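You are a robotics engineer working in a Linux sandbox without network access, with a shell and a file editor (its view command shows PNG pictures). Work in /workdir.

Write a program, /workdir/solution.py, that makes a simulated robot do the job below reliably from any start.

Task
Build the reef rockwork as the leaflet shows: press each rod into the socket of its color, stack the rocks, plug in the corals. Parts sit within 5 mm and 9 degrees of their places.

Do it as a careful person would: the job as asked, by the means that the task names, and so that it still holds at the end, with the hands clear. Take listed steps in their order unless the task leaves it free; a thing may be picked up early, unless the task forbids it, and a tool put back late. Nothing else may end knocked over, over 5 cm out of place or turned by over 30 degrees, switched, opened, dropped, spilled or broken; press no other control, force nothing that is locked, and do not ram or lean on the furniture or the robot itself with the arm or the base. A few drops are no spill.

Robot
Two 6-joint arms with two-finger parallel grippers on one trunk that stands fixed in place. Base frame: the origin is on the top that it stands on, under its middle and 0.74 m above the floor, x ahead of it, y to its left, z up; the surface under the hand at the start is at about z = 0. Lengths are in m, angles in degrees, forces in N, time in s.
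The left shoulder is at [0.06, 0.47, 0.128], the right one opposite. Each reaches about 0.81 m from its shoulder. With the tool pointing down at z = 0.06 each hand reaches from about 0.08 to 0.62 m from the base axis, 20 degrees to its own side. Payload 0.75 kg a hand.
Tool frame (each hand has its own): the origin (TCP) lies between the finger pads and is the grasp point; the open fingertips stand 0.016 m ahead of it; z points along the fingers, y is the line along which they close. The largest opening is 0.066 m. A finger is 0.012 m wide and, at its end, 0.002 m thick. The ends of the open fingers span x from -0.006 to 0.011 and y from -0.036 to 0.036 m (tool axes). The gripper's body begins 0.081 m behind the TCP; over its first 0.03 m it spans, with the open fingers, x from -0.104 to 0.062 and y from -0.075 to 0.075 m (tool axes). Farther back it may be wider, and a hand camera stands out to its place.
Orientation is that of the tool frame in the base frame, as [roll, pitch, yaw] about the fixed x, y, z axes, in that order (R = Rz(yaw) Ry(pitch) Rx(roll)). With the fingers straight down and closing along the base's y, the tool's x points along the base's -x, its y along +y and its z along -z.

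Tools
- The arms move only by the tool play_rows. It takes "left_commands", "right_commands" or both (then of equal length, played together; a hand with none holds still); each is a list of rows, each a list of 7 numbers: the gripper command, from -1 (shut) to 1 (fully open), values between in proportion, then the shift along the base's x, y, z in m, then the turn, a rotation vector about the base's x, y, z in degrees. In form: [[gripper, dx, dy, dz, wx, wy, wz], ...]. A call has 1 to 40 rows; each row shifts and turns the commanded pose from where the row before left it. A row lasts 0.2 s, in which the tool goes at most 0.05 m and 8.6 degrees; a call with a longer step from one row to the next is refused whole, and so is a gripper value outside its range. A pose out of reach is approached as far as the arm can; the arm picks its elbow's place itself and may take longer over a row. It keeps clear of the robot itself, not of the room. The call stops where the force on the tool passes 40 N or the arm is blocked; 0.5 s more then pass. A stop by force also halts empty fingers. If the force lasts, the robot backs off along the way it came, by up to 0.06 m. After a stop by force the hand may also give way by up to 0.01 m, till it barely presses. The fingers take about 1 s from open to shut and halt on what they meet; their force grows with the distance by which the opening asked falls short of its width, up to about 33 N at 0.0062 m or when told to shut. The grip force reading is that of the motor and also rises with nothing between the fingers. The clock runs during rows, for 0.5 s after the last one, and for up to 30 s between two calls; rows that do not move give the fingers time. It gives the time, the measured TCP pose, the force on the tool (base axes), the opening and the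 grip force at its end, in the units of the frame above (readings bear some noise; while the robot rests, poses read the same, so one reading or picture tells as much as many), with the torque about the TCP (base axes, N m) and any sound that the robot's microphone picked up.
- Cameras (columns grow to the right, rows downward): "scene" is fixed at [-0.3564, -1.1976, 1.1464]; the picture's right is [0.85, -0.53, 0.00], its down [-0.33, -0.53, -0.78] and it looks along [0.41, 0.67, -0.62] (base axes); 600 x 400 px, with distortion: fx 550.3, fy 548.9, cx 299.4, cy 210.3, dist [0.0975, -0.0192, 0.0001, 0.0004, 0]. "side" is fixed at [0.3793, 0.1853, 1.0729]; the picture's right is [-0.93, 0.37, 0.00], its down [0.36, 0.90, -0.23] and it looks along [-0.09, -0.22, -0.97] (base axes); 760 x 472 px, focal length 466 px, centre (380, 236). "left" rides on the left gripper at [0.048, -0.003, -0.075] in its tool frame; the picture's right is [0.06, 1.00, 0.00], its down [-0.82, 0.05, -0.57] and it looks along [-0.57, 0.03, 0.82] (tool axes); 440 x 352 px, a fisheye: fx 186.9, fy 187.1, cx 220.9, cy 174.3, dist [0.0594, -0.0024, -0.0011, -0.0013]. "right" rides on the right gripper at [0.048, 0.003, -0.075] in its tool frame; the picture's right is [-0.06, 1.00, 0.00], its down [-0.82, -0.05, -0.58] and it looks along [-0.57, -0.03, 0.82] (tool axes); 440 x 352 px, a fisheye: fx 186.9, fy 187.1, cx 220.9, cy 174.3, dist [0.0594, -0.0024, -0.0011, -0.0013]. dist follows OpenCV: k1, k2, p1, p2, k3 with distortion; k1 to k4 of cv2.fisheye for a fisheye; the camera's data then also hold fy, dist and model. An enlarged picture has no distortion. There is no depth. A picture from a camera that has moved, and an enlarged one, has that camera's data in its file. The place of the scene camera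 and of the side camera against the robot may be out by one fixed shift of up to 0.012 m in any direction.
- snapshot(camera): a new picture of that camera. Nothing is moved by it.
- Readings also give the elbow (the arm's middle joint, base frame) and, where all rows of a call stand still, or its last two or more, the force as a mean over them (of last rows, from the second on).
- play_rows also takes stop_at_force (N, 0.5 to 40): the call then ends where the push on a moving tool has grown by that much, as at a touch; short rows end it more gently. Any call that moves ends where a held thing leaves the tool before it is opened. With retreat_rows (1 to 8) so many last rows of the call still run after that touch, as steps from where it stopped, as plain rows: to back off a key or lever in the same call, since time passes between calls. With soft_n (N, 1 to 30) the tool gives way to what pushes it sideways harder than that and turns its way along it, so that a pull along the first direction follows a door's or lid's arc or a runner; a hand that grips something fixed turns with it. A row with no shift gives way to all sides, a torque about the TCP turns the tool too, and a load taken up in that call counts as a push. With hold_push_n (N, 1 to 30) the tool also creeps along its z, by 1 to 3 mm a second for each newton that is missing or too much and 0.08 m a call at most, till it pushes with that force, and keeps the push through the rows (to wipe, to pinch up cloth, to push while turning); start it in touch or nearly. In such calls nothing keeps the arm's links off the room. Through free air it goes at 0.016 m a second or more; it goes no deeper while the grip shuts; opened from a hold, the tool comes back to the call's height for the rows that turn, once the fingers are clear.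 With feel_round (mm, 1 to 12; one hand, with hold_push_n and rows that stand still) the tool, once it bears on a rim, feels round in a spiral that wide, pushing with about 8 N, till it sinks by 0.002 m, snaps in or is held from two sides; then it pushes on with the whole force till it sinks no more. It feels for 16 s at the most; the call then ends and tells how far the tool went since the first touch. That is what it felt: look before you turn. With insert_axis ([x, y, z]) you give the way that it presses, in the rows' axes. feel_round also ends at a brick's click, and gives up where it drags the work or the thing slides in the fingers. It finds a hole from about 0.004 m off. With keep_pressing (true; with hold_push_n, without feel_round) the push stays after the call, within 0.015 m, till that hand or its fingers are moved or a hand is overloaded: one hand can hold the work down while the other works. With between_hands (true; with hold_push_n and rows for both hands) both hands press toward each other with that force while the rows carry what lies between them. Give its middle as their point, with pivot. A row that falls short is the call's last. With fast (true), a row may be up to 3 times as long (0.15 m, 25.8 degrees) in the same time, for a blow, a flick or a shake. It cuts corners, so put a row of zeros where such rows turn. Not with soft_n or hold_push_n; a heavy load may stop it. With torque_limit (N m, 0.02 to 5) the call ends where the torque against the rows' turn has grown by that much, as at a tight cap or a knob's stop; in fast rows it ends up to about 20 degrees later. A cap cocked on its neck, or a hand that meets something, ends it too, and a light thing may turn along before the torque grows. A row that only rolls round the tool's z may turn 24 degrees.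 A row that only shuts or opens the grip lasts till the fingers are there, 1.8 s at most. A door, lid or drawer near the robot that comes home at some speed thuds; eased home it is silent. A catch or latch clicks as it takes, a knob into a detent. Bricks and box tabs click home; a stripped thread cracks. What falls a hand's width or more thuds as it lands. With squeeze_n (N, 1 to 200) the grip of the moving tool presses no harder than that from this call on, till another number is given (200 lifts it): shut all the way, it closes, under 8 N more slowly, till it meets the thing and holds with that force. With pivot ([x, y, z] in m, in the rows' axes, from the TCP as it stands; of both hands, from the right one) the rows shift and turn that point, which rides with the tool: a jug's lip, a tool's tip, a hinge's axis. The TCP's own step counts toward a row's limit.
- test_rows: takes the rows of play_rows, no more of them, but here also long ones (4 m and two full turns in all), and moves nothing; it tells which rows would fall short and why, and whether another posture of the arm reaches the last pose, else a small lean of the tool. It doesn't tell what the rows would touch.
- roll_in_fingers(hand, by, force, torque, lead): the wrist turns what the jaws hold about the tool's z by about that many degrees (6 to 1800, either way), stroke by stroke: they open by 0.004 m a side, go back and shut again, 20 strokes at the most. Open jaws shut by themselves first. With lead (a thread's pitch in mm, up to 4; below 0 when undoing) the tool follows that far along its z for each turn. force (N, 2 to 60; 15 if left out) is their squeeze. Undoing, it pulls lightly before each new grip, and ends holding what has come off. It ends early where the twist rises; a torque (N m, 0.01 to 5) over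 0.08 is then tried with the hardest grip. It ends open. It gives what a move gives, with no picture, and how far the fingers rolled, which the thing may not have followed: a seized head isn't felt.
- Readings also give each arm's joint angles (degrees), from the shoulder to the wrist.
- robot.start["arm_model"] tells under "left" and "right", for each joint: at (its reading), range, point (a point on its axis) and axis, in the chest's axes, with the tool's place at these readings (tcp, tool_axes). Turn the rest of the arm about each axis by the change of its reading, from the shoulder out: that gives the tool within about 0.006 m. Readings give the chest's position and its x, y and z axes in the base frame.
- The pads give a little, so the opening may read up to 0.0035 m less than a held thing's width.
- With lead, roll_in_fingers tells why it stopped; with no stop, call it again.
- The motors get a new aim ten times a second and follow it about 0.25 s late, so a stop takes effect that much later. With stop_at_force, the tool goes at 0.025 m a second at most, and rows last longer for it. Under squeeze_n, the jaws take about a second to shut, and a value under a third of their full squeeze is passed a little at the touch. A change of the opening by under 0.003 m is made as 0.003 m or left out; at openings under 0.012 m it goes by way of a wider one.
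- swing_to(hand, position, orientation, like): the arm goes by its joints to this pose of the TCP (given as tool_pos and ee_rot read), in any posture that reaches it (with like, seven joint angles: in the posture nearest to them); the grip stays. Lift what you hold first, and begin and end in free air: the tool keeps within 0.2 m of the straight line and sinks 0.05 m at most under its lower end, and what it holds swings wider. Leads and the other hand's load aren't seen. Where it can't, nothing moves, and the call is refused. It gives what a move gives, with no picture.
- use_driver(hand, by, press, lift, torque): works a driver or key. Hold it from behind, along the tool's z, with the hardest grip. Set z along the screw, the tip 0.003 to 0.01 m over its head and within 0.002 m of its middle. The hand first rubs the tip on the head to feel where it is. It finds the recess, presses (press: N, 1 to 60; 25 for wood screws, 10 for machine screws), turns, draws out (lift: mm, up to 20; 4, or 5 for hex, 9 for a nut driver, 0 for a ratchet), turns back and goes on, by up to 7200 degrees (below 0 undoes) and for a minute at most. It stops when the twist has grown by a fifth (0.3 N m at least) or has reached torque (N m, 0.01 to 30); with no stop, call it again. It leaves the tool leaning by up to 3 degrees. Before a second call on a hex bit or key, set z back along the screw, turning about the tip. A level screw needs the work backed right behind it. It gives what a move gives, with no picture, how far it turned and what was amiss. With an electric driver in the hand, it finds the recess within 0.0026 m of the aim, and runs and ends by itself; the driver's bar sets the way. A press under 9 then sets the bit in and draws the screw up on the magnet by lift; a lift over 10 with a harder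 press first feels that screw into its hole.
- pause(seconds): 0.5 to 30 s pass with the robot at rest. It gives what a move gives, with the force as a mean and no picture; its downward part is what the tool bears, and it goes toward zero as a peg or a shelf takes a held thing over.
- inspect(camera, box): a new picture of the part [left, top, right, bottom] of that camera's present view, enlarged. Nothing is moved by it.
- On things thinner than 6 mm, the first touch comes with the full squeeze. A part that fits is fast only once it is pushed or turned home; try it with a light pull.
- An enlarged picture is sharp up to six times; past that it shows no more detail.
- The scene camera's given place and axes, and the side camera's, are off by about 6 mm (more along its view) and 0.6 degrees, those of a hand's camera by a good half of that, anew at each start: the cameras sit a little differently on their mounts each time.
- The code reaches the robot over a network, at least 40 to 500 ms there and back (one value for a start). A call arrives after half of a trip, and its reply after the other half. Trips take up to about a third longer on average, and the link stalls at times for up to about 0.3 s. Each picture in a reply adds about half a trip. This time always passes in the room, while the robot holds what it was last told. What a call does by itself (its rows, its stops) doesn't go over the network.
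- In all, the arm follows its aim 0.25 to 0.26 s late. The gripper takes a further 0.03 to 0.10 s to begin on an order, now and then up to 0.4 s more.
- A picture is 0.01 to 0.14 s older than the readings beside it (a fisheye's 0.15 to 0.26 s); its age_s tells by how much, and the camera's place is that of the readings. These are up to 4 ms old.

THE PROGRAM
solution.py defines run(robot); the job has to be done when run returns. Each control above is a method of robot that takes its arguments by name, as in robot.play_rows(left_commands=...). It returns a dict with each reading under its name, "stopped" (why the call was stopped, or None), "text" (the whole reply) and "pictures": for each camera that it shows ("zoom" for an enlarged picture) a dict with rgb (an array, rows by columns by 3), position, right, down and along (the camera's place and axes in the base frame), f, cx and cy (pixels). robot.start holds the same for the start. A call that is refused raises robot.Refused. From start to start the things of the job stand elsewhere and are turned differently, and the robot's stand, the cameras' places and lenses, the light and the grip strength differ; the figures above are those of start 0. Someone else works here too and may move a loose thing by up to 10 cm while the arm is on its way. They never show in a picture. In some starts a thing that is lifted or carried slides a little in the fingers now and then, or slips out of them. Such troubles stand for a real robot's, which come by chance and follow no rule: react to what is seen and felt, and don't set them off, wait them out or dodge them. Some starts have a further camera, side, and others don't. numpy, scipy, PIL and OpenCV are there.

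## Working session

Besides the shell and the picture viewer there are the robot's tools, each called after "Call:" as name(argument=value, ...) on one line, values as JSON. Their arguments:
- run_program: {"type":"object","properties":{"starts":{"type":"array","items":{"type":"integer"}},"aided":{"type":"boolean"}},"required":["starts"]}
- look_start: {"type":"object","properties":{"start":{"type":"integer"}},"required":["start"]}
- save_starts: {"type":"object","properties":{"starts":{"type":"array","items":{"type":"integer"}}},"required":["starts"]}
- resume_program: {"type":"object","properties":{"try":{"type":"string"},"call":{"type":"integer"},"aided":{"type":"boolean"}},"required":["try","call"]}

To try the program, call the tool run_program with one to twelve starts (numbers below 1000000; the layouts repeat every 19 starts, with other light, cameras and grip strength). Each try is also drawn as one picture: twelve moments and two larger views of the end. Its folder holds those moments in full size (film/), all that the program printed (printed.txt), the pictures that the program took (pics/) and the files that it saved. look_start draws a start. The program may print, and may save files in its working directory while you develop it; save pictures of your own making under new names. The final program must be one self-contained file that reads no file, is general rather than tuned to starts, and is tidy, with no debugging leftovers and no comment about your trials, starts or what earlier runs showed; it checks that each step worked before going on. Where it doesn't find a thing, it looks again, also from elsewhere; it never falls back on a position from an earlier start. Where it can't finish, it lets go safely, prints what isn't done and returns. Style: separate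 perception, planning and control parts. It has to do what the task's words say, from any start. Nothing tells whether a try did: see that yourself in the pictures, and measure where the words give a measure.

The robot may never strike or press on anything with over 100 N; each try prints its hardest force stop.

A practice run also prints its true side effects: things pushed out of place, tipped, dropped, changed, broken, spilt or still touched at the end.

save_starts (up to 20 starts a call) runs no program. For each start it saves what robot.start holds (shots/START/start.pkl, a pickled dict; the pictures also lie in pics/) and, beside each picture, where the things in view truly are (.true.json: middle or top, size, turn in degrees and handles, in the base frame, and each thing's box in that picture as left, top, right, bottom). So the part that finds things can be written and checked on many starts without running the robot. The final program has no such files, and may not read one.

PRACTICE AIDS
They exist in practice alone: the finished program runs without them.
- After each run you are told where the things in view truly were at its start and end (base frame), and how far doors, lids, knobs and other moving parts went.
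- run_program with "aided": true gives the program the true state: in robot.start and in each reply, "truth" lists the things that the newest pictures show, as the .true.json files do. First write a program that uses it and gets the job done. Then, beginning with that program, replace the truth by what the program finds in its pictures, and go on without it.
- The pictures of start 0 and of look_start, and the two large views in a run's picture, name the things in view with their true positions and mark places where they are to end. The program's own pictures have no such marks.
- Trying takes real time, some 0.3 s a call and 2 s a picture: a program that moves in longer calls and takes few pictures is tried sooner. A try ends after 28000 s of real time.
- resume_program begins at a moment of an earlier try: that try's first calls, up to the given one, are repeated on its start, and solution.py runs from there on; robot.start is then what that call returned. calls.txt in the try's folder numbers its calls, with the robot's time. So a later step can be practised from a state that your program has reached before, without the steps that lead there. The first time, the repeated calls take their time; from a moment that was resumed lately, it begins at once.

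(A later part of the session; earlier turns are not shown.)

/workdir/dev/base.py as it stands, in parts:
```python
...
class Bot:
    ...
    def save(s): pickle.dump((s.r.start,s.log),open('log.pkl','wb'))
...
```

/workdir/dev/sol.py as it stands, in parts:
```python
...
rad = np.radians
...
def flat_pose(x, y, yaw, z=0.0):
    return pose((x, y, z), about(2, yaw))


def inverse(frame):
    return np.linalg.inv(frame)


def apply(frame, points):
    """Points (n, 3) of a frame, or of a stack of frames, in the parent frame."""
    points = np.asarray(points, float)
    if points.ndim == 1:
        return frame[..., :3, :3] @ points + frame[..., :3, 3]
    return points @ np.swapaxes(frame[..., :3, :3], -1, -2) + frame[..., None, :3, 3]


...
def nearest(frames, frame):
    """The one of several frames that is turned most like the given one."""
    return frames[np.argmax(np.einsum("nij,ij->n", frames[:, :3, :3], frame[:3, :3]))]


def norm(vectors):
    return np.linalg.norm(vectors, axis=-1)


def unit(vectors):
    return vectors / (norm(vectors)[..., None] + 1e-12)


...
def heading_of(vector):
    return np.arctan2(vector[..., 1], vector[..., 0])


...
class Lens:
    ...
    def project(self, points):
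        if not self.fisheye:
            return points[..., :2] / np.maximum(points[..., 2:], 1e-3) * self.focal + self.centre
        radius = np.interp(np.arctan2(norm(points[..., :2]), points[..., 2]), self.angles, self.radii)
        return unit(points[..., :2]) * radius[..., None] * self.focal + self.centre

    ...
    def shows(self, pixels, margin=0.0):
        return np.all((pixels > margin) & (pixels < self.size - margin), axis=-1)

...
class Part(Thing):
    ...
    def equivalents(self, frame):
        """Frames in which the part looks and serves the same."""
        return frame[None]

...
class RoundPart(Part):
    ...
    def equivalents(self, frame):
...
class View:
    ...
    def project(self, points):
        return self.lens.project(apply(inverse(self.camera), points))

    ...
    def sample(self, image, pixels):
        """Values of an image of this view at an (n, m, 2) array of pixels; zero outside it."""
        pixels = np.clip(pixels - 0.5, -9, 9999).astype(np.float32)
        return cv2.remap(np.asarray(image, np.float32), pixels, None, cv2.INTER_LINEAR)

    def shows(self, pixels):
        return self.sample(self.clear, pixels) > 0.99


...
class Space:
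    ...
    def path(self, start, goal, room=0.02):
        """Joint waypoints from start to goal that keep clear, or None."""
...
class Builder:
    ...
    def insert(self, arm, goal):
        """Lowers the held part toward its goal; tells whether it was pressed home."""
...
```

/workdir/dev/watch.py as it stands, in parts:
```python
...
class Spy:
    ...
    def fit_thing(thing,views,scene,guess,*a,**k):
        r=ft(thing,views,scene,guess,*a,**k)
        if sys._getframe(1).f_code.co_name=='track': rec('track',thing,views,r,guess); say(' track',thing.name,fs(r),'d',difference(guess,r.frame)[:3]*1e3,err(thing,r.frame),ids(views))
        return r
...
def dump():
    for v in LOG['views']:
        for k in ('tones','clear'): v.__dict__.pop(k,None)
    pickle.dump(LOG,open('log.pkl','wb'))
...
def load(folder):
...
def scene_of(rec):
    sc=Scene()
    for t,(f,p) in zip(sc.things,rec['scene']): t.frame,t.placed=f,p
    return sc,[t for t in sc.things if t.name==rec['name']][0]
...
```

Call:
run_program(starts=[2000,2001,2002,2003,2004,2005,2006,2007,2008,2009,2010,2011])

```text
start 2000: the program ran to its end; ended at 972 s after 582 calls; force stops 0; side effects: none; picture: runs/047_start2000/film.png
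truly, at the start (base frame, m): rock base plate middle [0.213, -0.027, 0.009], turned -91.0 degrees; white rock middle [0.368, -0.082, 0.021], turned -93.0 degrees; beige rock middle [0.22, -0.381, 0.021], turned 165.0 degrees; purple rock middle [0.14, -0.268, 0.025], turned 147.0 degrees; pink rock middle [0.384, 0.028, 0.016], turned -118.0 degrees; grey rock middle [0.503, 0.323, 0.018], turned 112.0 degrees; long arch rock middle [0.295, 0.248, 0.015], turned -85.0 degrees; teal staghorn coral middle [0.197, -0.453, 0.028], turned -63.0 degrees; orange polyp coral middle [0.402, -0.206, 0.019], turned -136.0 degrees; green brain coral middle [0.116, -0.176, 0.022], turned -97.0 degrees; orange rod middle [0.097, 0.265, 0.06], turned -111.0 degrees; yellow rod middle [0.077, 0.213, 0.044], turned -111.0 degrees; green rod middle [0.117, 0.316, 0.051], turned -111.0 degrees; leaflet middle [0.57, -0.073, 0.133], turned -91.0 degrees; frag holder middle [0.339, -0.295, 0.014], turned -99.0 degrees; rod holder middle [0.097, 0.265, 0.014], turned -111.0 degrees
truly, at the end (base frame, m): rock base plate middle [0.213, -0.027, 0.009], turned -91.0 degrees; white rock middle [0.214, 0.067, 0.039], turned -90.0 degrees; beige rock middle [0.212, -0.044, 0.039], turned -91.0 degrees; purple rock middle [0.212, -0.131, 0.043], turned -91.0 degrees; pink rock middle [0.214, 0.067, 0.106], turned -92.0 degrees; grey rock middle [0.212, -0.131, 0.086], turned -92.0 degrees; long arch rock middle [0.214, 0.013, 0.075], turned -92.0 degrees; teal staghorn coral middle [0.214, 0.068, 0.135], turned 138.0 degrees; orange polyp coral middle [0.212, -0.042, 0.094], turned -69.0 degrees; green brain coral middle [0.211, -0.132, 0.111], turned -80.0 degrees; orange rod middle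 [0.214, 0.068, 0.056], turned -92.0 degrees; yellow rod middle [0.213, -0.042, 0.04], turned -110.0 degrees; green rod middle [0.212, -0.132, 0.047], turned -28.0 degrees; frag holder middle [0.339, -0.295, 0.014], turned -99.0 degrees
The rockwork is built.

start 2001: the program ran to its end; ended at 1162 s after 678 calls; force stops 0; side effects: none; picture: runs/047_start2001/film.png
truly, at the start (base frame, m): rock base plate middle [0.276, 0.09, 0.009], turned 160.0 degrees; white rock middle [0.166, -0.141, 0.021], turned -14.0 degrees; beige rock middle [0.207, -0.378, 0.021], turned -89.0 degrees; purple rock middle [0.226, -0.464, 0.025], turned -172.0 degrees; pink rock middle [0.402, 0.264, 0.016], turned -136.0 degrees; grey rock middle [0.405, 0.425, 0.018], turned 105.0 degrees; long arch rock middle [0.289, 0.405, 0.015], turned -90.0 degrees; teal staghorn coral middle [0.438, -0.106, 0.028], turned -163.0 degrees; orange polyp coral middle [0.415, -0.23, 0.019], turned 161.0 degrees; green brain coral middle [0.123, -0.343, 0.022], turned -112.0 degrees; orange rod middle [0.178, 0.31, 0.06], turned -120.0 degrees; yellow rod middle [0.15, 0.263, 0.044], turned -120.0 degrees; green rod middle [0.205, 0.358, 0.051], turned -120.0 degrees; frag holder middle [0.35, -0.253, 0.014], turned -119.0 degrees; rod holder middle [0.178, 0.31, 0.014], turned -120.0 degrees; leaflet middle [0.621, 0.018, 0.133], turned -100.0 degrees
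truly, at the end (base frame, m): rock base plate middle [0.276, 0.09, 0.009], turned 160.0 degrees; white rock middle [0.366, 0.06, 0.039], turned 159.0 degrees; beige rock middle [0.262, 0.097, 0.039], turned 160.0 degrees; purple rock middle [0.178, 0.126, 0.043], turned 158.0 degrees; pink rock middle [0.363, 0.057, 0.106], turned 161.0 degrees; grey rock middle [0.177, 0.125, 0.086], turned 160.0 degrees; long arch rock middle [0.313, 0.076, 0.075], turned -21.0 degrees; teal staghorn coral middle [0.364, 0.057, 0.135], turned -114.0 degrees; orange polyp coral middle [0.262, 0.096, 0.094], turned -97.0 degrees; green brain coral middle [0.177, 0.126, 0.111], turned 107.0 degrees; orange rod middle [0.365, 0.058, 0.056], turned -121.0 degrees; yellow rod middle [0.262, 0.096, 0.04], turned -110.0 degrees; green rod middle [0.178, 0.127, 0.047], turned -155.0 degrees; rod holder middle [0.176, 0.309, 0.014], turned -120.0 degrees; frag holder middle [0.35, -0.253, 0.014], turned -119.0 degrees
beige rock: it has moved
The rockwork is built.

start 2002: the program ran to its end; ended at 990 s after 599 calls; force stops 0; side effects: none; picture: runs/047_start2002/film.png
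truly, at the start (base frame, m): rock base plate middle [0.29, 0.071, 0.009], turned 111.0 degrees; white rock middle [0.252, -0.401, 0.021], turned 180.0 degrees; beige rock middle [0.011, -0.266, 0.021], turned 71.0 degrees; purple rock middle [0.158, -0.213, 0.025], turned -149.0 degrees; pink rock middle [0.535, 0.326, 0.016], turned -125.0 degrees; grey rock middle [0.043, 0.195, 0.018], turned 135.0 degrees; long arch rock middle [0.346, 0.347, 0.015], turned -107.0 degrees; teal staghorn coral middle [0.351, -0.135, 0.028], turned -93.0 degrees; orange polyp coral middle [0.434, 0.137, 0.019], turned -59.0 degrees; green brain coral middle [0.401, -0.299, 0.022], turned -176.0 degrees; orange rod middle [0.22, 0.349, 0.06], turned -81.0 degrees; yellow rod middle [0.228, 0.295, 0.044], turned -81.0 degrees; green rod middle [0.211, 0.403, 0.051], turned -81.0 degrees; rod holder middle [0.22, 0.349, 0.014], turned -81.0 degrees; frag holder middle [0.33, -0.24, 0.014], turned -90.0 degrees; leaflet middle [0.592, 0.033, 0.133], turned -92.0 degrees
truly, at the end (base frame, m): rock base plate middle [0.29, 0.071, 0.009], turned 111.0 degrees; white rock middle [0.326, -0.018, 0.039], turned 110.0 degrees; beige rock middle [0.285, 0.087, 0.039], turned 112.0 degrees; purple rock middle [0.251, 0.166, 0.043], turned 110.0 degrees; pink rock middle [0.324, -0.016, 0.106], turned 112.0 degrees; grey rock middle [0.252, 0.169, 0.086], turned 110.0 degrees; long arch rock middle [0.305, 0.033, 0.075], turned -69.0 degrees; teal staghorn coral middle [0.325, -0.017, 0.135], turned -97.0 degrees; orange polyp coral middle [0.285, 0.085, 0.094], turned -69.0 degrees; green brain coral middle [0.252, 0.17, 0.111], turned 84.0 degrees; orange rod middle [0.324, -0.018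, 0.056], turned -112.0 degrees; yellow rod middle [0.284, 0.085, 0.04], turned -97.0 degrees; green rod middle [0.252, 0.169, 0.047], turned -101.0 degrees; rod holder middle [0.216, 0.349, 0.014], turned -81.0 degrees; frag holder middle [0.33, -0.24, 0.014], turned -90.0 degrees
grey rock: it has moved
The rockwork is built.

start 2003: the program ran to its end; ended at 1067 s after 661 calls; force stops 0; side effects: none; picture: runs/047_start2003/film.png
truly, at the start (base frame, m): rock base plate middle [0.248, 0.071, 0.009], turned -91.0 degrees; white rock middle [0.384, -0.082, 0.021], turned 150.0 degrees; beige rock middle [0.189, -0.208, 0.021], turned -5.0 degrees; purple rock middle [0.365, -0.374, 0.025], turned -167.0 degrees; pink rock middle [0.386, 0.055, 0.016], turned -125.0 degrees; grey rock middle [0.404, 0.459, 0.018], turned 79.0 degrees; long arch rock middle [0.318, 0.406, 0.015], turned -82.0 degrees; teal staghorn coral middle [0.233, -0.121, 0.028], turned -88.0 degrees; orange polyp coral middle [0.184, -0.379, 0.019], turned 2.0 degrees; green brain coral middle [0.108, -0.249, 0.022], turned -179.0 degrees; orange rod middle [0.222, 0.408, 0.06], turned -82.0 degrees; yellow rod middle [0.231, 0.353, 0.044], turned -82.0 degrees; green rod middle [0.214, 0.462, 0.051], turned -82.0 degrees; frag holder middle [0.33, -0.24, 0.014], turned -90.0 degrees; leaflet middle [0.605, 0.077, 0.133], turned -77.0 degrees; rod holder middle [0.222, 0.408, 0.014], turned -82.0 degrees
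truly, at the end (base frame, m): rock base plate middle [0.248, 0.072, 0.009], turned -91.0 degrees; white rock middle [0.249, 0.165, 0.039], turned -91.0 degrees; beige rock middle [0.245, 0.056, 0.039], turned -91.0 degrees; purple rock middle [0.246, -0.032, 0.043], turned -91.0 degrees; pink rock middle [0.25, 0.165, 0.106], turned -92.0 degrees; grey rock middle [0.247, -0.031, 0.086], turned -91.0 degrees; long arch rock middle [0.249, 0.11, 0.075], turned -91.0 degrees; teal staghorn coral middle [0.249, 0.166, 0.135], turned -149.0 degrees; orange polyp coral middle [0.248, 0.055, 0.094], turned -114.0 degrees; green brain coral middle [0.246, -0.032, 0.111], turned -153.0 degrees; orange rod middle [0.249, 0.166, 0.056], turned -107.0 degrees; yellow rod middle [0.247, 0.057, 0.04], turned -107.0 degrees; green rod middle [0.246, -0.033, 0.047], turned -160.0 degrees; rod holder middle [0.223, 0.408, 0.014], turned -81.0 degrees; frag holder middle [0.33, -0.24, 0.014], turned -90.0 degrees
The rockwork is built.

start 2004: the program ran to its end; ended at 985 s after 601 calls; force stops 0; side effects: none; picture: runs/047_start2004/film.png
truly, at the start (base frame, m): rock base plate middle [0.255, -0.033, 0.009], turned -170.0 degrees; white rock middle [0.094, -0.291, 0.021], turned 139.0 degrees; beige rock middle [0.228, -0.305, 0.021], turned 56.0 degrees; purple rock middle [0.307, -0.192, 0.025], turned 89.0 degrees; pink rock middle [0.452, 0.156, 0.016], turned 87.0 degrees; grey rock middle [0.206, 0.122, 0.018], turned -153.0 degrees; long arch rock middle [0.316, 0.258, 0.015], turned 67.0 degrees; teal staghorn coral middle [0.394, -0.321, 0.028], turned 108.0 degrees; orange polyp coral middle [0.371, -0.457, 0.019], turned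 -40.0 degrees; green brain coral middle [0.267, -0.418, 0.022], turned 132.0 degrees; orange rod middle [0.156, 0.284, 0.06], turned -85.0 degrees; yellow rod middle [0.161, 0.229, 0.044], turned -85.0 degrees; green rod middle [0.151, 0.339, 0.051], turned -85.0 degrees; frag holder middle [0.33, -0.34, 0.014], turned -90.0 degrees; leaflet middle [0.608, -0.015, 0.133], turned -89.0 degrees; rod holder middle [0.156, 0.284, 0.014], turned -85.0 degrees
truly, at the end (base frame, m): rock base plate middle [0.255, -0.033, 0.009], turned -170.0 degrees; white rock middle [0.349, -0.017, 0.039], turned -166.0 degrees; beige rock middle [0.239, -0.036, 0.039], turned -170.0 degrees; purple rock middle [0.152, -0.053, 0.043], turned -169.0 degrees; pink rock middle [0.349, -0.018, 0.106], turned -169.0 degrees; grey rock middle [0.152, -0.052, 0.086], turned -170.0 degrees; long arch rock middle [0.296, -0.027, 0.075], turned -169.0 degrees; teal staghorn coral middle [0.35, -0.017, 0.135], turned 125.0 degrees; orange polyp coral middle [0.241, -0.037, 0.094], turned 59.0 degrees; green brain coral middle [0.151, -0.051, 0.111], turned -164.0 degrees; orange rod middle [0.349, -0.017, 0.056], turned -82.0 degrees; yellow rod middle [0.241, -0.036, 0.04], turned -81.0 degrees; green rod middle [0.152, -0.052, 0.047], turned -111.0 degrees; frag holder middle [0.33, -0.34, 0.014], turned -90.0 degrees; rod holder middle [0.155, 0.285, 0.014], turned -86.0 degrees
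The rockwork is built.

start 2005: the program ran to its end; ended at 1086 s after 575 calls; force stops 0; side effects: none; picture: runs/047_start2005/film.png
truly, at the start (base frame, m): rock base plate middle [0.244, 0.05, 0.009], turned -89.0 degrees; white rock middle [0.4, -0.047, 0.021], turned 76.0 degrees; beige rock middle [0.432, -0.229, 0.021], turned -180.0 degrees; purple rock middle [0.075, -0.229, 0.025], turned -126.0 degrees; pink rock middle [0.464, 0.437, 0.016], turned 18.0 degrees; grey rock middle [0.356, 0.451, 0.018], turned -21.0 degrees; long arch rock middle [0.351, 0.304, 0.015], turned -28.0 degrees; teal staghorn coral middle [0.295, -0.388, 0.028], turned -110.0 degrees; orange polyp coral middle [0.233, -0.373, 0.019], turned 28.0 degrees; green brain coral middle [0.117, -0.006, 0.022], turned 113.0 degrees; orange rod middle [0.113, 0.265, 0.06], turned -98.0 degrees; yellow rod middle [0.105, 0.21, 0.044], turned -98.0 degrees; green rod middle [0.121, 0.319, 0.051], turned -98.0 degrees; rod holder middle [0.113, 0.265, 0.014], turned -98.0 degrees; leaflet middle [0.569, 0.166, 0.133], turned -95.0 degrees; frag holder middle [0.33, -0.24, 0.014], turned -90.0 degrees
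truly, at the end (base frame, m): rock base plate middle [0.244, 0.05, 0.009], turned -89.0 degrees; white rock middle [0.241, 0.145, 0.039], turned -89.0 degrees; beige rock middle [0.242, 0.034, 0.039], turned -88.0 degrees; purple rock middle [0.246, -0.054, 0.043], turned -88.0 degrees; pink rock middle [0.242, 0.143, 0.106], turned -90.0 degrees; grey rock middle [0.248, -0.053, 0.086], turned -88.0 degrees; long arch rock middle [0.243, 0.089, 0.075], turned -90.0 degrees; teal staghorn coral middle [0.241, 0.144, 0.135], turned 62.0 degrees; orange polyp coral middle [0.243, 0.034, 0.094], turned 83.0 degrees; green brain coral middle [0.247, -0.054, 0.111], turned 81.0 degrees; orange rod middle [0.242, 0.145, 0.056], turned -74.0 degrees; yellow rod middle [0.244, 0.035, 0.04], turned -88.0 degrees; green rod middle [0.246, -0.055, 0.047], turned -108.0 degrees; frag holder middle [0.33, -0.24, 0.014], turned -90.0 degrees; rod holder middle [0.113, 0.268, 0.014], turned -98.0 degrees
The rockwork is built.

start 2006: the program ran to its end; ended at 1146 s after 656 calls; force stops 0; side effects: none; picture: runs/047_start2006/film.png
truly, at the start (base frame, m): rock base plate middle [0.241, 0.089, 0.009], turned -82.0 degrees; white rock middle [0.407, -0.002, 0.021], turned 14.0 degrees; beige rock middle [0.067, -0.233, 0.021], turned 47.0 degrees; purple rock middle [0.109, -0.132, 0.025], turned 16.0 degrees; pink rock middle [0.378, 0.109, 0.016], turned -59.0 degrees; grey rock middle [0.465, 0.4, 0.018], turned -29.0 degrees; long arch rock middle [0.334, 0.354, 0.015], turned -92.0 degrees; teal staghorn coral middle [0.448, -0.135, 0.028], turned -1.0 degrees; orange polyp coral middle [0.392, -0.249, 0.019], turned -107.0 degrees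; green brain coral middle [0.255, -0.418, 0.022], turned -1.0 degrees; orange rod middle [0.201, 0.364, 0.06], turned -104.0 degrees; yellow rod middle [0.188, 0.311, 0.044], turned -104.0 degrees; green rod middle [0.215, 0.418, 0.051], turned -104.0 degrees; frag holder middle [0.33, -0.24, 0.014], turned -90.0 degrees; leaflet middle [0.612, 0.093, 0.133], turned -84.0 degrees; rod holder middle [0.201, 0.364, 0.014], turned -104.0 degrees
truly, at the end (base frame, m): rock base plate middle [0.241, 0.089, 0.009], turned -82.0 degrees; white rock middle [0.227, 0.182, 0.039], turned -84.0 degrees; beige rock middle [0.241, 0.073, 0.039], turned -82.0 degrees; purple rock middle [0.255, -0.015, 0.043], turned -82.0 degrees; pink rock middle [0.23, 0.182, 0.106], turned -83.0 degrees; grey rock middle [0.257, -0.014, 0.086], turned -83.0 degrees; long arch rock middle [0.235, 0.128, 0.075], turned -83.0 degrees; teal staghorn coral middle [0.229, 0.183, 0.135], turned 127.0 degrees; orange polyp coral middle [0.242, 0.073, 0.094], turned -43.0 degrees; green brain coral middle [0.256, -0.015, 0.111], turned 48.0 degrees; orange rod middle [0.229, 0.183, 0.056], turned -142.0 degrees; yellow rod middle [0.243, 0.074, 0.04], turned -113.0 degrees; green rod middle [0.255, -0.015, 0.047], turned -147.0 degrees; rod holder middle [0.198, 0.363, 0.014], turned -105.0 degrees; frag holder middle [0.33, -0.24, 0.014], turned -90.0 degrees
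beige rock: it slipped out of the fingers
The rockwork is built.

start 2007: the program ran to its end; ended at 1220 s after 692 calls; force stops 0; side effects: none; picture: runs/047_start2007/film.png
truly, at the start (base frame, m): rock base plate middle [0.245, 0.06, 0.009], turned -90.0 degrees; white rock middle [0.461, -0.216, 0.021], turned -77.0 degrees; beige rock middle [0.193, -0.303, 0.021], turned -1.0 degrees; purple rock middle [0.221, -0.174, 0.025], turned -164.0 degrees; pink rock middle [0.423, 0.517, 0.016], turned 103.0 degrees; grey rock middle [0.369, 0.39, 0.018], turned -84.0 degrees; long arch rock middle [0.393, 0.152, 0.015], turned -106.0 degrees; teal staghorn coral middle [0.404, -0.122, 0.028], turned 17.0 degrees; orange polyp coral middle [0.313, -0.353, 0.019], turned -45.0 degrees; green brain coral middle [0.144, -0.042, 0.022], turned -60.0 degrees; orange rod middle [0.234, 0.363, 0.06], turned -122.0 degrees; yellow rod middle [0.205, 0.317, 0.044], turned -122.0 degrees; green rod middle [0.263, 0.41, 0.051], turned -122.0 degrees; rod holder middle [0.234, 0.363, 0.014], turned -122.0 degrees; frag holder middle [0.33, -0.24, 0.014], turned -90.0 degrees; leaflet middle [0.579, 0.063, 0.133], turned -89.0 degrees
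truly, at the end (base frame, m): rock base plate middle [0.244, 0.059, 0.009], turned -90.0 degrees; white rock middle [0.243, 0.153, 0.039], turned -89.0 degrees; beige rock middle [0.242, 0.043, 0.039], turned -89.0 degrees; purple rock middle [0.244, -0.046, 0.043], turned -89.0 degrees; pink rock middle [0.245, 0.153, 0.106], turned -88.0 degrees; grey rock middle [0.245, -0.046, 0.086], turned -90.0 degrees; long arch rock middle [0.244, 0.098, 0.075], turned -89.0 degrees; teal staghorn coral middle [0.244, 0.154, 0.135], turned -54.0 degrees; orange polyp coral middle [0.245, 0.043, 0.094], turned -30.0 degrees; green brain coral middle [0.244, -0.047, 0.111], turned -47.0 degrees; orange rod middle [0.244, 0.154, 0.056], turned -156.0 degrees; yellow rod middle [0.244, 0.044, 0.04], turned -150.0 degrees; green rod middle [0.244, -0.046, 0.047], turned -180.0 degrees; rod holder middle [0.233, 0.361, 0.014], turned -122.0 degrees; frag holder middle [0.33, -0.24, 0.014], turned -90.0 degrees
teal staghorn coral: stopped in row 11 (right hand): the held thing left the tool
green brain coral: it slipped out of the fingers
The rockwork is built.

start 2008: the program ran to its end; ended at 1150 s after 622 calls; force stops 0; side effects: none; picture: runs/047_start2008/film.png
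truly, at the start (base frame, m): rock base plate middle [0.148, -0.005, 0.009], turned -88.0 degrees; white rock middle [0.228, -0.226, 0.021], turned 94.0 degrees; beige rock middle [0.394, 0.061, 0.021], turned 29.0 degrees; purple rock middle [0.15, -0.328, 0.025], turned 6.0 degrees; pink rock middle [0.098, 0.265, 0.016], turned -120.0 degrees; grey rock middle [0.388, 0.217, 0.018], turned 113.0 degrees; long arch rock middle [0.411, 0.581, 0.015], turned -48.0 degrees; teal staghorn coral middle [0.439, -0.096, 0.028], turned 142.0 degrees; orange polyp coral middle [0.318, -0.051, 0.019], turned 72.0 degrees; green brain coral middle [0.291, -0.004, 0.022], turned 87.0 degrees; orange rod middle [0.258, 0.383, 0.06], turned -113.0 degrees; yellow rod middle [0.236, 0.332, 0.044], turned -113.0 degrees; green rod middle [0.28, 0.433, 0.051], turned -113.0 degrees; frag holder middle [0.412, -0.171, 0.014], turned -74.0 degrees; rod holder middle [0.258, 0.383, 0.014], turned -113.0 degrees; leaflet middle [0.619, 0.107, 0.133], turned -100.0 degrees
truly, at the end (base frame, m): rock base plate middle [0.148, -0.005, 0.009], turned -88.0 degrees; white rock middle [0.143, 0.09, 0.039], turned -87.0 degrees; beige rock middle [0.148, -0.022, 0.039], turned -86.0 degrees; purple rock middle [0.152, -0.109, 0.043], turned -87.0 degrees; pink rock middle [0.145, 0.09, 0.106], turned -87.0 degrees; grey rock middle [0.153, -0.109, 0.086], turned -87.0 degrees; long arch rock middle [0.147, 0.034, 0.075], turned -88.0 degrees; teal staghorn coral middle [0.144, 0.091, 0.135], turned -152.0 degrees; orange polyp coral middle [0.149, -0.021, 0.094], turned 69.0 degrees; green brain coral middle [0.152, -0.11, 0.111], turned 100.0 degrees; orange rod middle [0.144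, 0.09, 0.056], turned -164.0 degrees; yellow rod middle [0.149, -0.02, 0.04], turned -147.0 degrees; green rod middle [0.152, -0.11, 0.047], turned 169.0 degrees; rod holder middle [0.256, 0.382, 0.014], turned -114.0 degrees
The rockwork is built.

start 2009: the program ran to its end; ended at 1000 s after 582 calls; force stops 0; side effects: none; picture: runs/047_start2009/film.png
truly, at the start (base frame, m): rock base plate middle [0.245, -0.07, 0.009], turned -91.0 degrees; white rock middle [0.05, -0.131, 0.021], turned -84.0 degrees; beige rock middle [0.316, -0.511, 0.021], turned -5.0 degrees; purple rock middle [0.213, -0.538, 0.025], turned 77.0 degrees; pink rock middle [0.435, 0.288, 0.016], turned 23.0 degrees; grey rock middle [0.414, -0.017, 0.018], turned 107.0 degrees; long arch rock middle [0.303, 0.298, 0.015], turned -108.0 degrees; teal staghorn coral middle [0.164, -0.349, 0.028], turned 57.0 degrees; orange polyp coral middle [0.361, -0.212, 0.019], turned -139.0 degrees; green brain coral middle [0.374, -0.44, 0.022], turned 90.0 degrees; orange rod middle [0.153, 0.195, 0.06], turned -60.0 degrees; yellow rod middle [0.181, 0.148, 0.044], turned -60.0 degrees; green rod middle [0.126, 0.243, 0.051], turned -60.0 degrees; rod holder middle [0.153, 0.195, 0.014], turned -60.0 degrees; frag holder middle [0.314, -0.36, 0.014], turned -80.0 degrees; leaflet middle [0.602, -0.158, 0.133], turned -98.0 degrees
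truly, at the end (base frame, m): rock base plate middle [0.245, -0.07, 0.009], turned -91.0 degrees; white rock middle [0.244, 0.024, 0.039], turned -91.0 degrees; beige rock middle [0.244, -0.087, 0.039], turned -91.0 degrees; purple rock middle [0.244, -0.175, 0.043], turned -91.0 degrees; pink rock middle [0.246, 0.024, 0.106], turned -89.0 degrees; grey rock middle [0.244, -0.175, 0.086], turned -91.0 degrees; long arch rock middle [0.246, -0.031, 0.075], turned -90.0 degrees; teal staghorn coral middle [0.245, 0.024, 0.135], turned 84.0 degrees; orange polyp coral middle [0.246, -0.086, 0.094], turned -107.0 degrees; green brain coral middle [0.243, -0.176, 0.111], turned 180.0 degrees; orange rod middle [0.246, 0.025, 0.056], turned -47.0 degrees; yellow rod middle [0.245, -0.085, 0.04], turned -61.0 degrees; green rod middle [0.244, -0.175, 0.047], turned -179.0 degrees; frag holder middle [0.314, -0.36, 0.014], turned -80.0 degrees
The rockwork is built.

start 2010: the program ran to its end; ended at 1375 s after 666 calls; force stops 0; side effects: none; picture: runs/047_start2010/film.png
truly, at the start (base frame, m): rock base plate middle [0.162, 0.079, 0.009], turned -81.0 degrees; white rock middle [0.449, -0.271, 0.021], turned 67.0 degrees; beige rock middle [0.053, -0.234, 0.021], turned 176.0 degrees; purple rock middle [0.221, -0.342, 0.025], turned 81.0 degrees; pink rock middle [0.482, 0.316, 0.016], turned -176.0 degrees; grey rock middle [0.022, 0.202, 0.018], turned -161.0 degrees; long arch rock middle [0.286, 0.328, 0.015], turned -89.0 degrees; teal staghorn coral middle [0.256, -0.25, 0.028], turned -79.0 degrees; orange polyp coral middle [0.348, 0.127, 0.019], turned 139.0 degrees; green brain coral middle [0.364, -0.097, 0.022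], turned -176.0 degrees; orange rod middle [0.21, 0.375, 0.06], turned -88.0 degrees; yellow rod middle [0.212, 0.32, 0.044], turned -88.0 degrees; green rod middle [0.208, 0.43, 0.051], turned -88.0 degrees; frag holder middle [0.343, -0.196, 0.014], turned -93.0 degrees; rod holder middle [0.21, 0.375, 0.014], turned -88.0 degrees; leaflet middle [0.567, 0.037, 0.133], turned -101.0 degrees
truly, at the end (base frame, m): rock base plate middle [0.161, 0.079, 0.009], turned -81.0 degrees; white rock middle [0.146, 0.171, 0.039], turned -82.0 degrees; beige rock middle [0.162, 0.064, 0.039], turned -81.0 degrees; purple rock middle [0.178, -0.024, 0.043], turned -81.0 degrees; pink rock middle [0.149, 0.172, 0.106], turned -82.0 degrees; grey rock middle [0.178, -0.023, 0.086], turned -81.0 degrees; long arch rock middle [0.155, 0.118, 0.075], turned -82.0 degrees; teal staghorn coral middle [0.148, 0.173, 0.135], turned -163.0 degrees; orange polyp coral middle [0.163, 0.064, 0.094], turned 132.0 degrees; green brain coral middle [0.177, -0.023, 0.111], turned -170.0 degrees; orange rod middle [0.147, 0.173, 0.056], turned -131.0 degrees; yellow rod middle [0.164, 0.065, 0.04], turned -111.0 degrees; green rod middle [0.177, -0.024, 0.047], turned -157.0 degrees; rod holder middle [0.208, 0.377, 0.014], turned -88.0 degrees; frag holder middle [0.343, -0.196, 0.014], turned -93.0 degrees
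The rockwork is built.

start 2011: the program ran to its end; ended at 1395 s after 886 calls; force stops 0; side effects: none; picture: runs/047_start2011/film.png
truly, at the start (base frame, m): rock base plate middle [0.243, 0.173, 0.009], turned -170.0 degrees; white rock middle [0.316, -0.084, 0.021], turned 32.0 degrees; beige rock middle [0.455, -0.254, 0.021], turned 82.0 degrees; purple rock middle [0.19, -0.224, 0.025], turned -59.0 degrees; pink rock middle [0.434, 0.402, 0.016], turned 11.0 degrees; grey rock middle [0.024, 0.249, 0.018], turned -127.0 degrees; long arch rock middle [0.317, 0.422, 0.015], turned 98.0 degrees; teal staghorn coral middle [0.139, -0.36, 0.028], turned 144.0 degrees; orange polyp coral middle [0.442, 0.021, 0.019], turned 112.0 degrees; green brain coral middle [0.286, 0.035, 0.022], turned 47.0 degrees; orange rod middle [0.212, 0.372, 0.06], turned -87.0 degrees; yellow rod middle [0.215, 0.317, 0.044], turned -87.0 degrees; green rod middle [0.209, 0.427, 0.051], turned -87.0 degrees; rod holder middle [0.212, 0.372, 0.014], turned -87.0 degrees; frag holder middle [0.33, -0.24, 0.014], turned -90.0 degrees; leaflet middle [0.624, 0.082, 0.133], turned -96.0 degrees
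truly, at the end (base frame, m): rock base plate middle [0.243, 0.173, 0.009], turned -170.0 degrees; white rock middle [0.336, 0.19, 0.039], turned -170.0 degrees; beige rock middle [0.228, 0.171, 0.039], turned -168.0 degrees; purple rock middle [0.139, 0.153, 0.043], turned -169.0 degrees; pink rock middle [0.336, 0.187, 0.106], turned -169.0 degrees; grey rock middle [0.139, 0.153, 0.086], turned -169.0 degrees; long arch rock middle [0.282, 0.18, 0.075], turned -170.0 degrees; teal staghorn coral middle [0.337, 0.188, 0.135], turned 178.0 degrees; orange polyp coral middle [0.228, 0.171, 0.094], turned 98.0 degrees; green brain coral middle [0.138, 0.154, 0.111], turned 25.0 degrees; orange rod middle [0.336, 0.189, 0.056], turned -101.0 degrees; yellow rod middle [0.228, 0.17, 0.04], turned -110.0 degrees; green rod middle [0.139, 0.155, 0.047], turned -156.0 degrees; rod holder middle [0.21, 0.373, 0.014], turned -87.0 degrees; frag holder middle [0.33, -0.24, 0.014], turned -90.0 degrees
The rockwork is built.
```

```bash
cd /workdir; ls runs/047_start2000 runs/047_start2000/film; ls runs/047_start2000/pics | wc -l; cat runs/047_start2000/printed.txt | head -5; python3 -c "
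from PIL import Image; print(Image.open('runs/047_start2000/film.png').size)"
```

```text
runs/047_start2000:
calls.txt
film
film.png
pics
printed.txt
solution.py

runs/047_start2000/film:
00_0s.png
01_37s.png
02_62s.png
03_100s.png
04_172s.png
05_246s.png
06_304s.png
07_429s.png
08_592s.png
09_771s.png
10_857s.png
11_972s.png
318
The rockwork is built.
(1280, 1000)
```

View /workdir/runs/047_start2011/film.png

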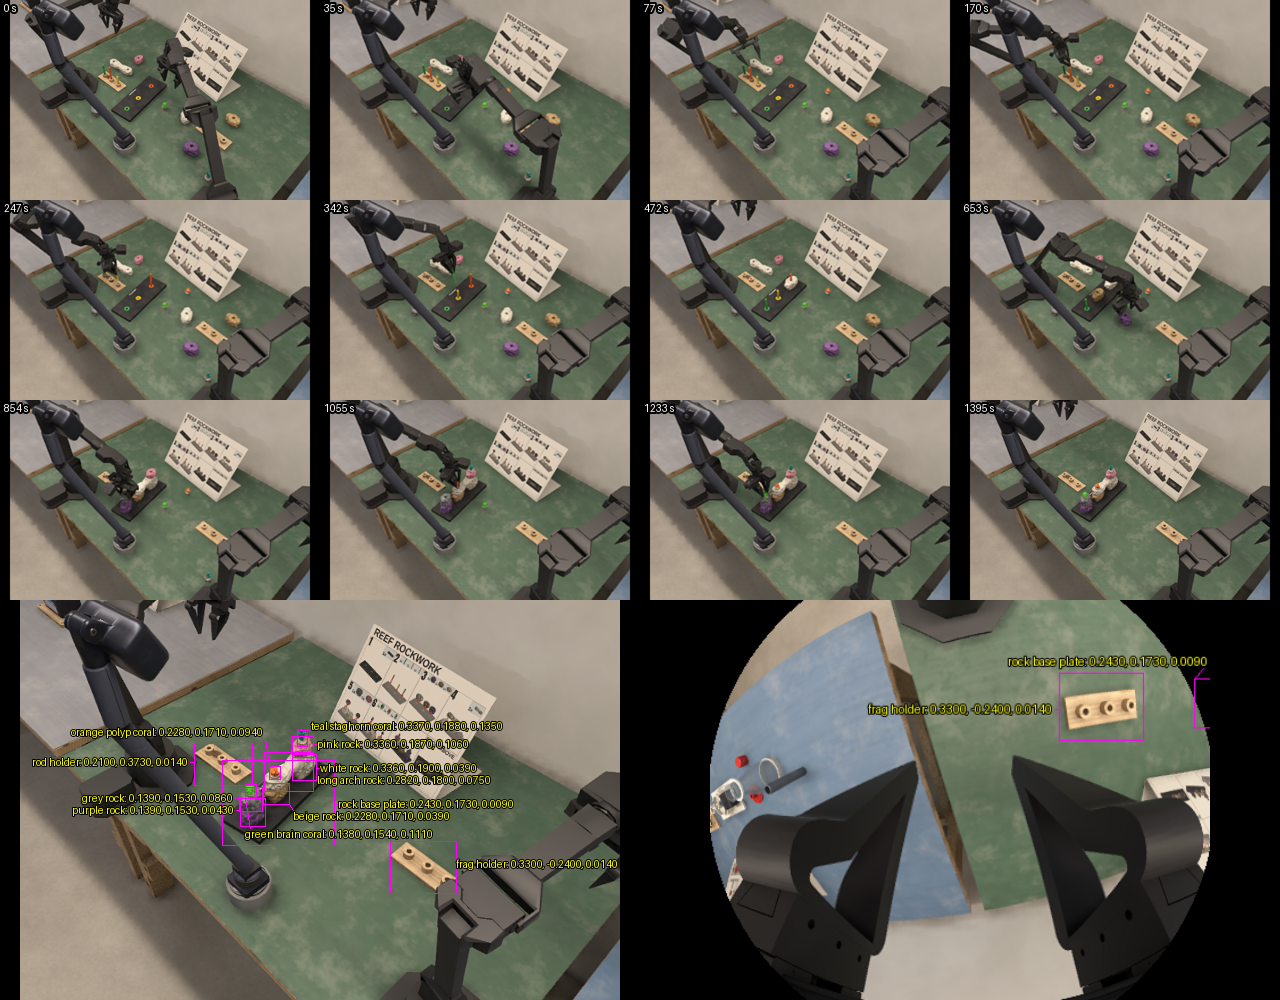

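```bash
cd /workdir && cat > dev/measure.py <<'E'
import numpy as np,sys
# per start: plate x y yaw | 6 rocks x y z yaw (white beige purple pink grey arch) | 3 corals x y z | 3 rods x y z   (mm, deg)
SEAT=[(-95,39),(15,39),(105,43),(-95,106),(105,86),(-40,75),(-95,134.5),(15,94),(105,110.5),(-95,56),(15,40),(105,47)]
def measure(text):
    for line in text.strip().split('\n'):
        name,*rest=line.split('|'); v=[list(map(float,r.split())) for r in rest]
        (px,py,yaw),parts=v[0],v[1:]; u=np.array([np.cos(np.radians(yaw)),np.sin(np.radians(yaw))])
        d=[np.linalg.norm(np.r_[np.array(p[:2])-(px,py)-s*u,p[2]-z]) for p,(s,z) in zip(parts,SEAT)]
        a=[abs((p[3]-yaw+(90 if i==5 else 180))%(180 if i==5 else 360)-(90 if i==5 else 180)) for i,p in enumerate(parts[:6])]
        print(name,len(d),'parts, worst %.1f mm, %d deg'%(max(d),max(a)))
if __name__=='__main__': measure(sys.stdin.read())
E
python3 dev/measure.py <<'E'
2000|213 -27 -91|214 67 39 -90|212 -44 39 -91|212 -131 43 -91|214 67 106 -92|212 -131 86 -92|214 13 75 -92|214 68 135|212 -42 94|211 -132 111|214 68 56|213 -42 40|212 -132 47
2001|276 90 160|366 60 39 159|262 97 39 160|178 126 43 158|363 57 106 161|177 125 86 160|313 76 75 -21|364 57 135|262 96 94|177 126 111|365 58 56|262 96 40|178 127 47
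2002|290 71 111|326 -18 39 110|285 87 39 112|251 166 43 110|324 -16 106 112|252 169 86 110|305 33 75 -69|325 -17 135|285 85 94|252 170 111|324 -18 56|284 85 40|252 169 47
2003|248 72 -91|249 165 39 -91|245 56 39 -91|246 -32 43 -91|250 165 106 -92|247 -31 86 -91|249 110 75 -91|249 166 135|248 55 94|246 -32 111|249 166 56|247 57 40|246 -33 47
2004|255 -33 -170|349 -17 39 -166|239 -36 39 -170|152 -53 43 -169|349 -18 106 -169|152 -52 86 -170|296 -27 75 -169|350 -17 135|241 -37 94|151 -51 111|349 -17 56|241 -36 40|152 -52 47
2005|244 50 -89|241 145 39 -89|242 34 39 -88|246 -54 43 -88|242 143 106 -90|248 -53 86 -88|243 89 75 -90|241 144 135|243 34 94|247 -54 111|242 145 56|244 35 40|246 -55 47
2006|241 89 -82|227 182 39 -84|241 73 39 -82|255 -15 43 -82|230 182 106 -83|257 -14 86 -83|235 128 75 -83|229 183 135|242 73 94|256 -15 111|229 183 56|243 74 40|255 -15 47
2007|244 59 -90|243 153 39 -89|242 43 39 -89|244 -46 43 -89|245 153 106 -88|245 -46 86 -90|244 98 75 -89|244 154 135|245 43 94|244 -47 111|244 154 56|244 44 40|244 -46 47
2008|148 -5 -88|143 90 39 -87|148 -22 39 -86|152 -109 43 -87|145 90 106 -87|153 -109 86 -87|147 34 75 -88|144 91 135|149 -21 94|152 -110 111|144 90 56|149 -20 40|152 -110 47
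2009|245 -70 -91|244 24 39 -91|244 -87 39 -91|244 -175 43 -91|246 24 106 -89|244 -175 86 -91|246 -31 75 -90|245 24 135|246 -86 94|243 -176 111|246 25 56|245 -85 40|244 -175 47
2010|161 79 -81|146 171 39 -82|162 64 39 -81|178 -24 43 -81|149 172 106 -82|178 -23 86 -81|155 118 75 -82|148 173 135|163 64 94|177 -23 111|147 173 56|164 65 40|177 -24 47
2011|243 173 -170|336 190 39 -170|228 171 39 -168|139 153 43 -169|336 187 106 -169|139 153 86 -169|282 180 75 -170|337 188 135|228 171 94|138 154 111|336 189 56|228 170 40|139 155 47
E
for s in 2000 2006 2007; do tail -12 runs/047_start$s/calls.txt | cut -c1-150 | head -0; ls runs/047_start$s/pics/*.png | tail -3; done; grep -c . runs/047_start2006/calls.txt; head -3 runs/047_start2006/calls.txt | cut -c1-200
```

```text
2000 12 parts, worst 2.1 mm, 1 deg
2001 12 parts, worst 2.6 mm, 2 deg
2002 12 parts, worst 3.3 mm, 1 deg
2003 12 parts, worst 2.9 mm, 1 deg
2004 12 parts, worst 1.9 mm, 4 deg
2005 12 parts, worst 2.9 mm, 1 deg
2006 12 parts, worst 2.5 mm, 2 deg
2007 12 parts, worst 2.2 mm, 2 deg
2008 12 parts, worst 2.1 mm, 2 deg
2009 12 parts, worst 2.8 mm, 2 deg
2010 12 parts, worst 3.0 mm, 1 deg
2011 12 parts, worst 2.6 mm, 2 deg
runs/047_start2000/pics/630_zoom.png
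runs/047_start2000/pics/632_zoom.png
runs/047_start2000/pics/634_zoom.png
runs/047_start2006/pics/706_zoom.png
runs/047_start2006/pics/708_zoom.png
runs/047_start2006/pics/710_zoom.png
runs/047_start2007/pics/744_zoom.png
runs/047_start2007/pics/746_zoom.png
runs/047_start2007/pics/748_zoom.png
656
1 2.2 s play_rows
2 6.8 s play_rows
3 7.9 s play_rows
```

```bash
cd /workdir && python3 - <<'E'
import glob
from PIL import Image,ImageDraw
W=320; M=Image.new('RGB',(4*W,3*W))
for i,s in enumerate(range(2000,2012)):
    f=sorted(glob.glob(f'runs/047_start{s}/pics/*zoom*.png'))[-1]
    im=Image.open(f).convert('RGB').rotate(180).resize((W,W)); ImageDraw.Draw(im).text((4,4),str(s),fill='yellow'); M.paste(im,(i%4*W,i//4*W))
M.save('/tmp/end047.png')
E
```

```text
(no output)
```

View /tmp/end047.png

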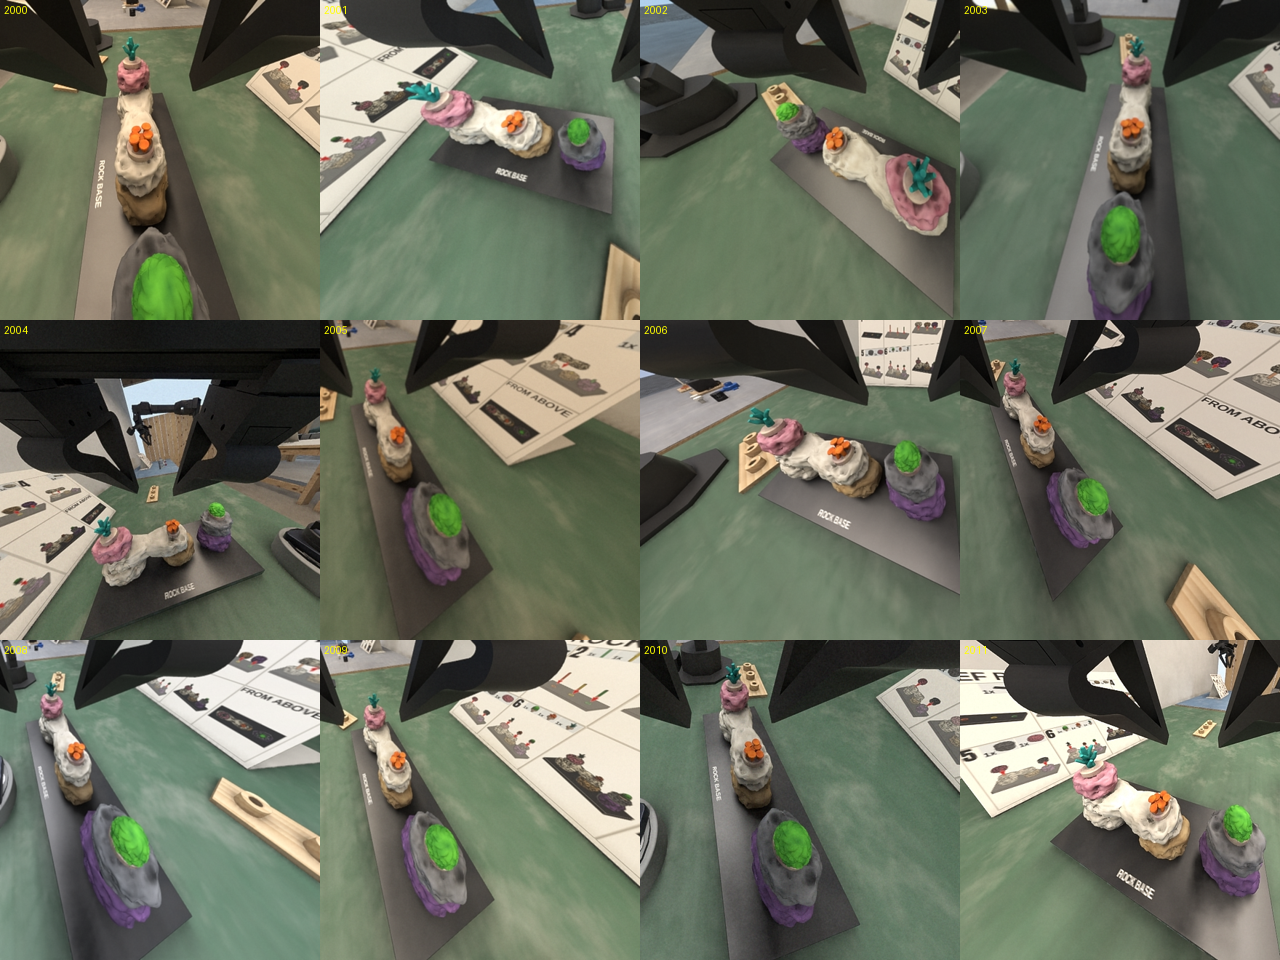

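```bash
cd /workdir; cat > /tmp/arch.py <<'E'
import sys,glob; sys.path.insert(0,'/workdir/dev')
from watch import *
tiles=[]
for f in sys.argv[1:]:
    L=load(f)
    for r in L['fits']:
        if r['name']!='long arch rock' or not r['fit'] or r['kind'] not in('close','built','track'): continue
        sc,p=scene_of(r); t=r['truth'][p.name]
        if t['tilt']>5 or r['fit'].agreement<.7 or p.placed and r['kind']=='track': continue
        fr=nearest(p.equivalents(r['fit'].frame),flat_pose(0,0,rad(t['yaw'])))
        V=L['V'][r['views']]
        if r['kind']=='track':
            a=[fit_thing(p,V,sc,x).agreement for x in p.equivalents(fr)]; print(f,r['kind'],'true %.2f flipped %.2f'%tuple(a))
        for v in V:
            if r['kind']=='built' and not v.lens.fisheye and len(tiles)<60:
                g=np.stack(np.meshgrid(np.linspace(-.092,.092,460),np.linspace(.034,-.034,170),[.026]),-1)[:,:,0]
                px=v.project(apply(fr,g.reshape(-1,3)).reshape(g.shape)); d=apply(inverse(fr),v.eye)
                if v.shows(px).mean()>.93 and not any(q.placed for q in sc.parts if q.name=='pink rock'):
                    tiles.append((np.degrees(heading_of(d)),np.degrees(np.arcsin(unit(d)[2])),v.sample(v.rgb,px).astype(np.uint8)))
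pickle.dump(tiles,open('/tmp/tiles.pkl','wb')); print([(int(a),int(e)) for a,e,_ in tiles])
E
python3 /tmp/arch.py $(cd runs; ls -d 037_* 038_* 046_*) 2>&1 | tail -32
```

```text
038_start1035 track true 0.93 flipped 0.91
038_start1036 track true 0.93 flipped 0.95
038_start1041 track true 0.91 flipped 0.95
038_start1041 track true 0.89 flipped 0.94
038_start1041 track true 0.90 flipped 0.92
038_start1041 track true 0.95 flipped 0.94
038_start1042 track true 0.92 flipped 0.93
038_start1042 track true 0.96 flipped 0.98
038_start1042 track true 0.95 flipped 0.94
038_start1042 track true 0.94 flipped 0.95
038_start1043 track true 0.94 flipped 0.94
038_start1043 track true 0.94 flipped 0.89
038_start1043 track true 0.94 flipped 0.95
046_start1064 track true 0.93 flipped 0.94
046_start1065 track true 0.94 flipped 0.92
046_start1066 track true 0.88 flipped 0.92
046_start1066 track true 0.93 flipped 0.93
046_start1066 track true 0.96 flipped 0.93
046_start1067 track true 0.86 flipped 0.85
046_start1067 track true 0.94 flipped 0.93
046_start1067 track true 0.94 flipped 0.92
046_start1067 track true 0.93 flipped 0.93
046_start1068 track true 0.93 flipped 0.91
046_start1069 track true 0.95 flipped 0.95
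046_start1078 track true 0.86 flipped 0.86
046_start1078 track true 0.92 flipped 0.94
046_start1078 track true 0.95 flipped 0.94
046_start1081 track true 0.91 flipped 0.90
046_start1081 track true 0.89 flipped 0.85
046_start1081 track true 0.92 flipped 0.94
046_start1081 track true 0.89 flipped 0.88
[(-175, 51), (-161, 50), (177, 54), (-174, 56), (-46, 53), (15, 49), (-174, 51), (-175, 60), (177, 53), (35, 52), (-4, 66), (46, 65), (-28, 51), (170, 55), (9, 48), (118, 52), (-160, 51), (-39, 61)]
```

```bash
cd /workdir && python3 - <<'E'
import pickle,numpy as np
from PIL import Image,ImageDraw
T=pickle.load(open('/tmp/tiles.pkl','rb'))
pairs=[(3,10),(7,14),(1,5),(13,12)]
M=Image.new('RGB',(2*640,4*237))
for k,(a,b) in enumerate(pairs):
    for c,(i,rot) in enumerate(((a,0),(b,180))):
        im=Image.fromarray(T[i][2]).rotate(rot).resize((640,237)); ImageDraw.Draw(im).text((3,3),'from %d el %d rot %d'%(T[i][0],T[i][1],rot),fill='yellow'); M.paste(im,(c*640,k*237))
M.save('/tmp/a.png')
E
```

```text
(no output)
```

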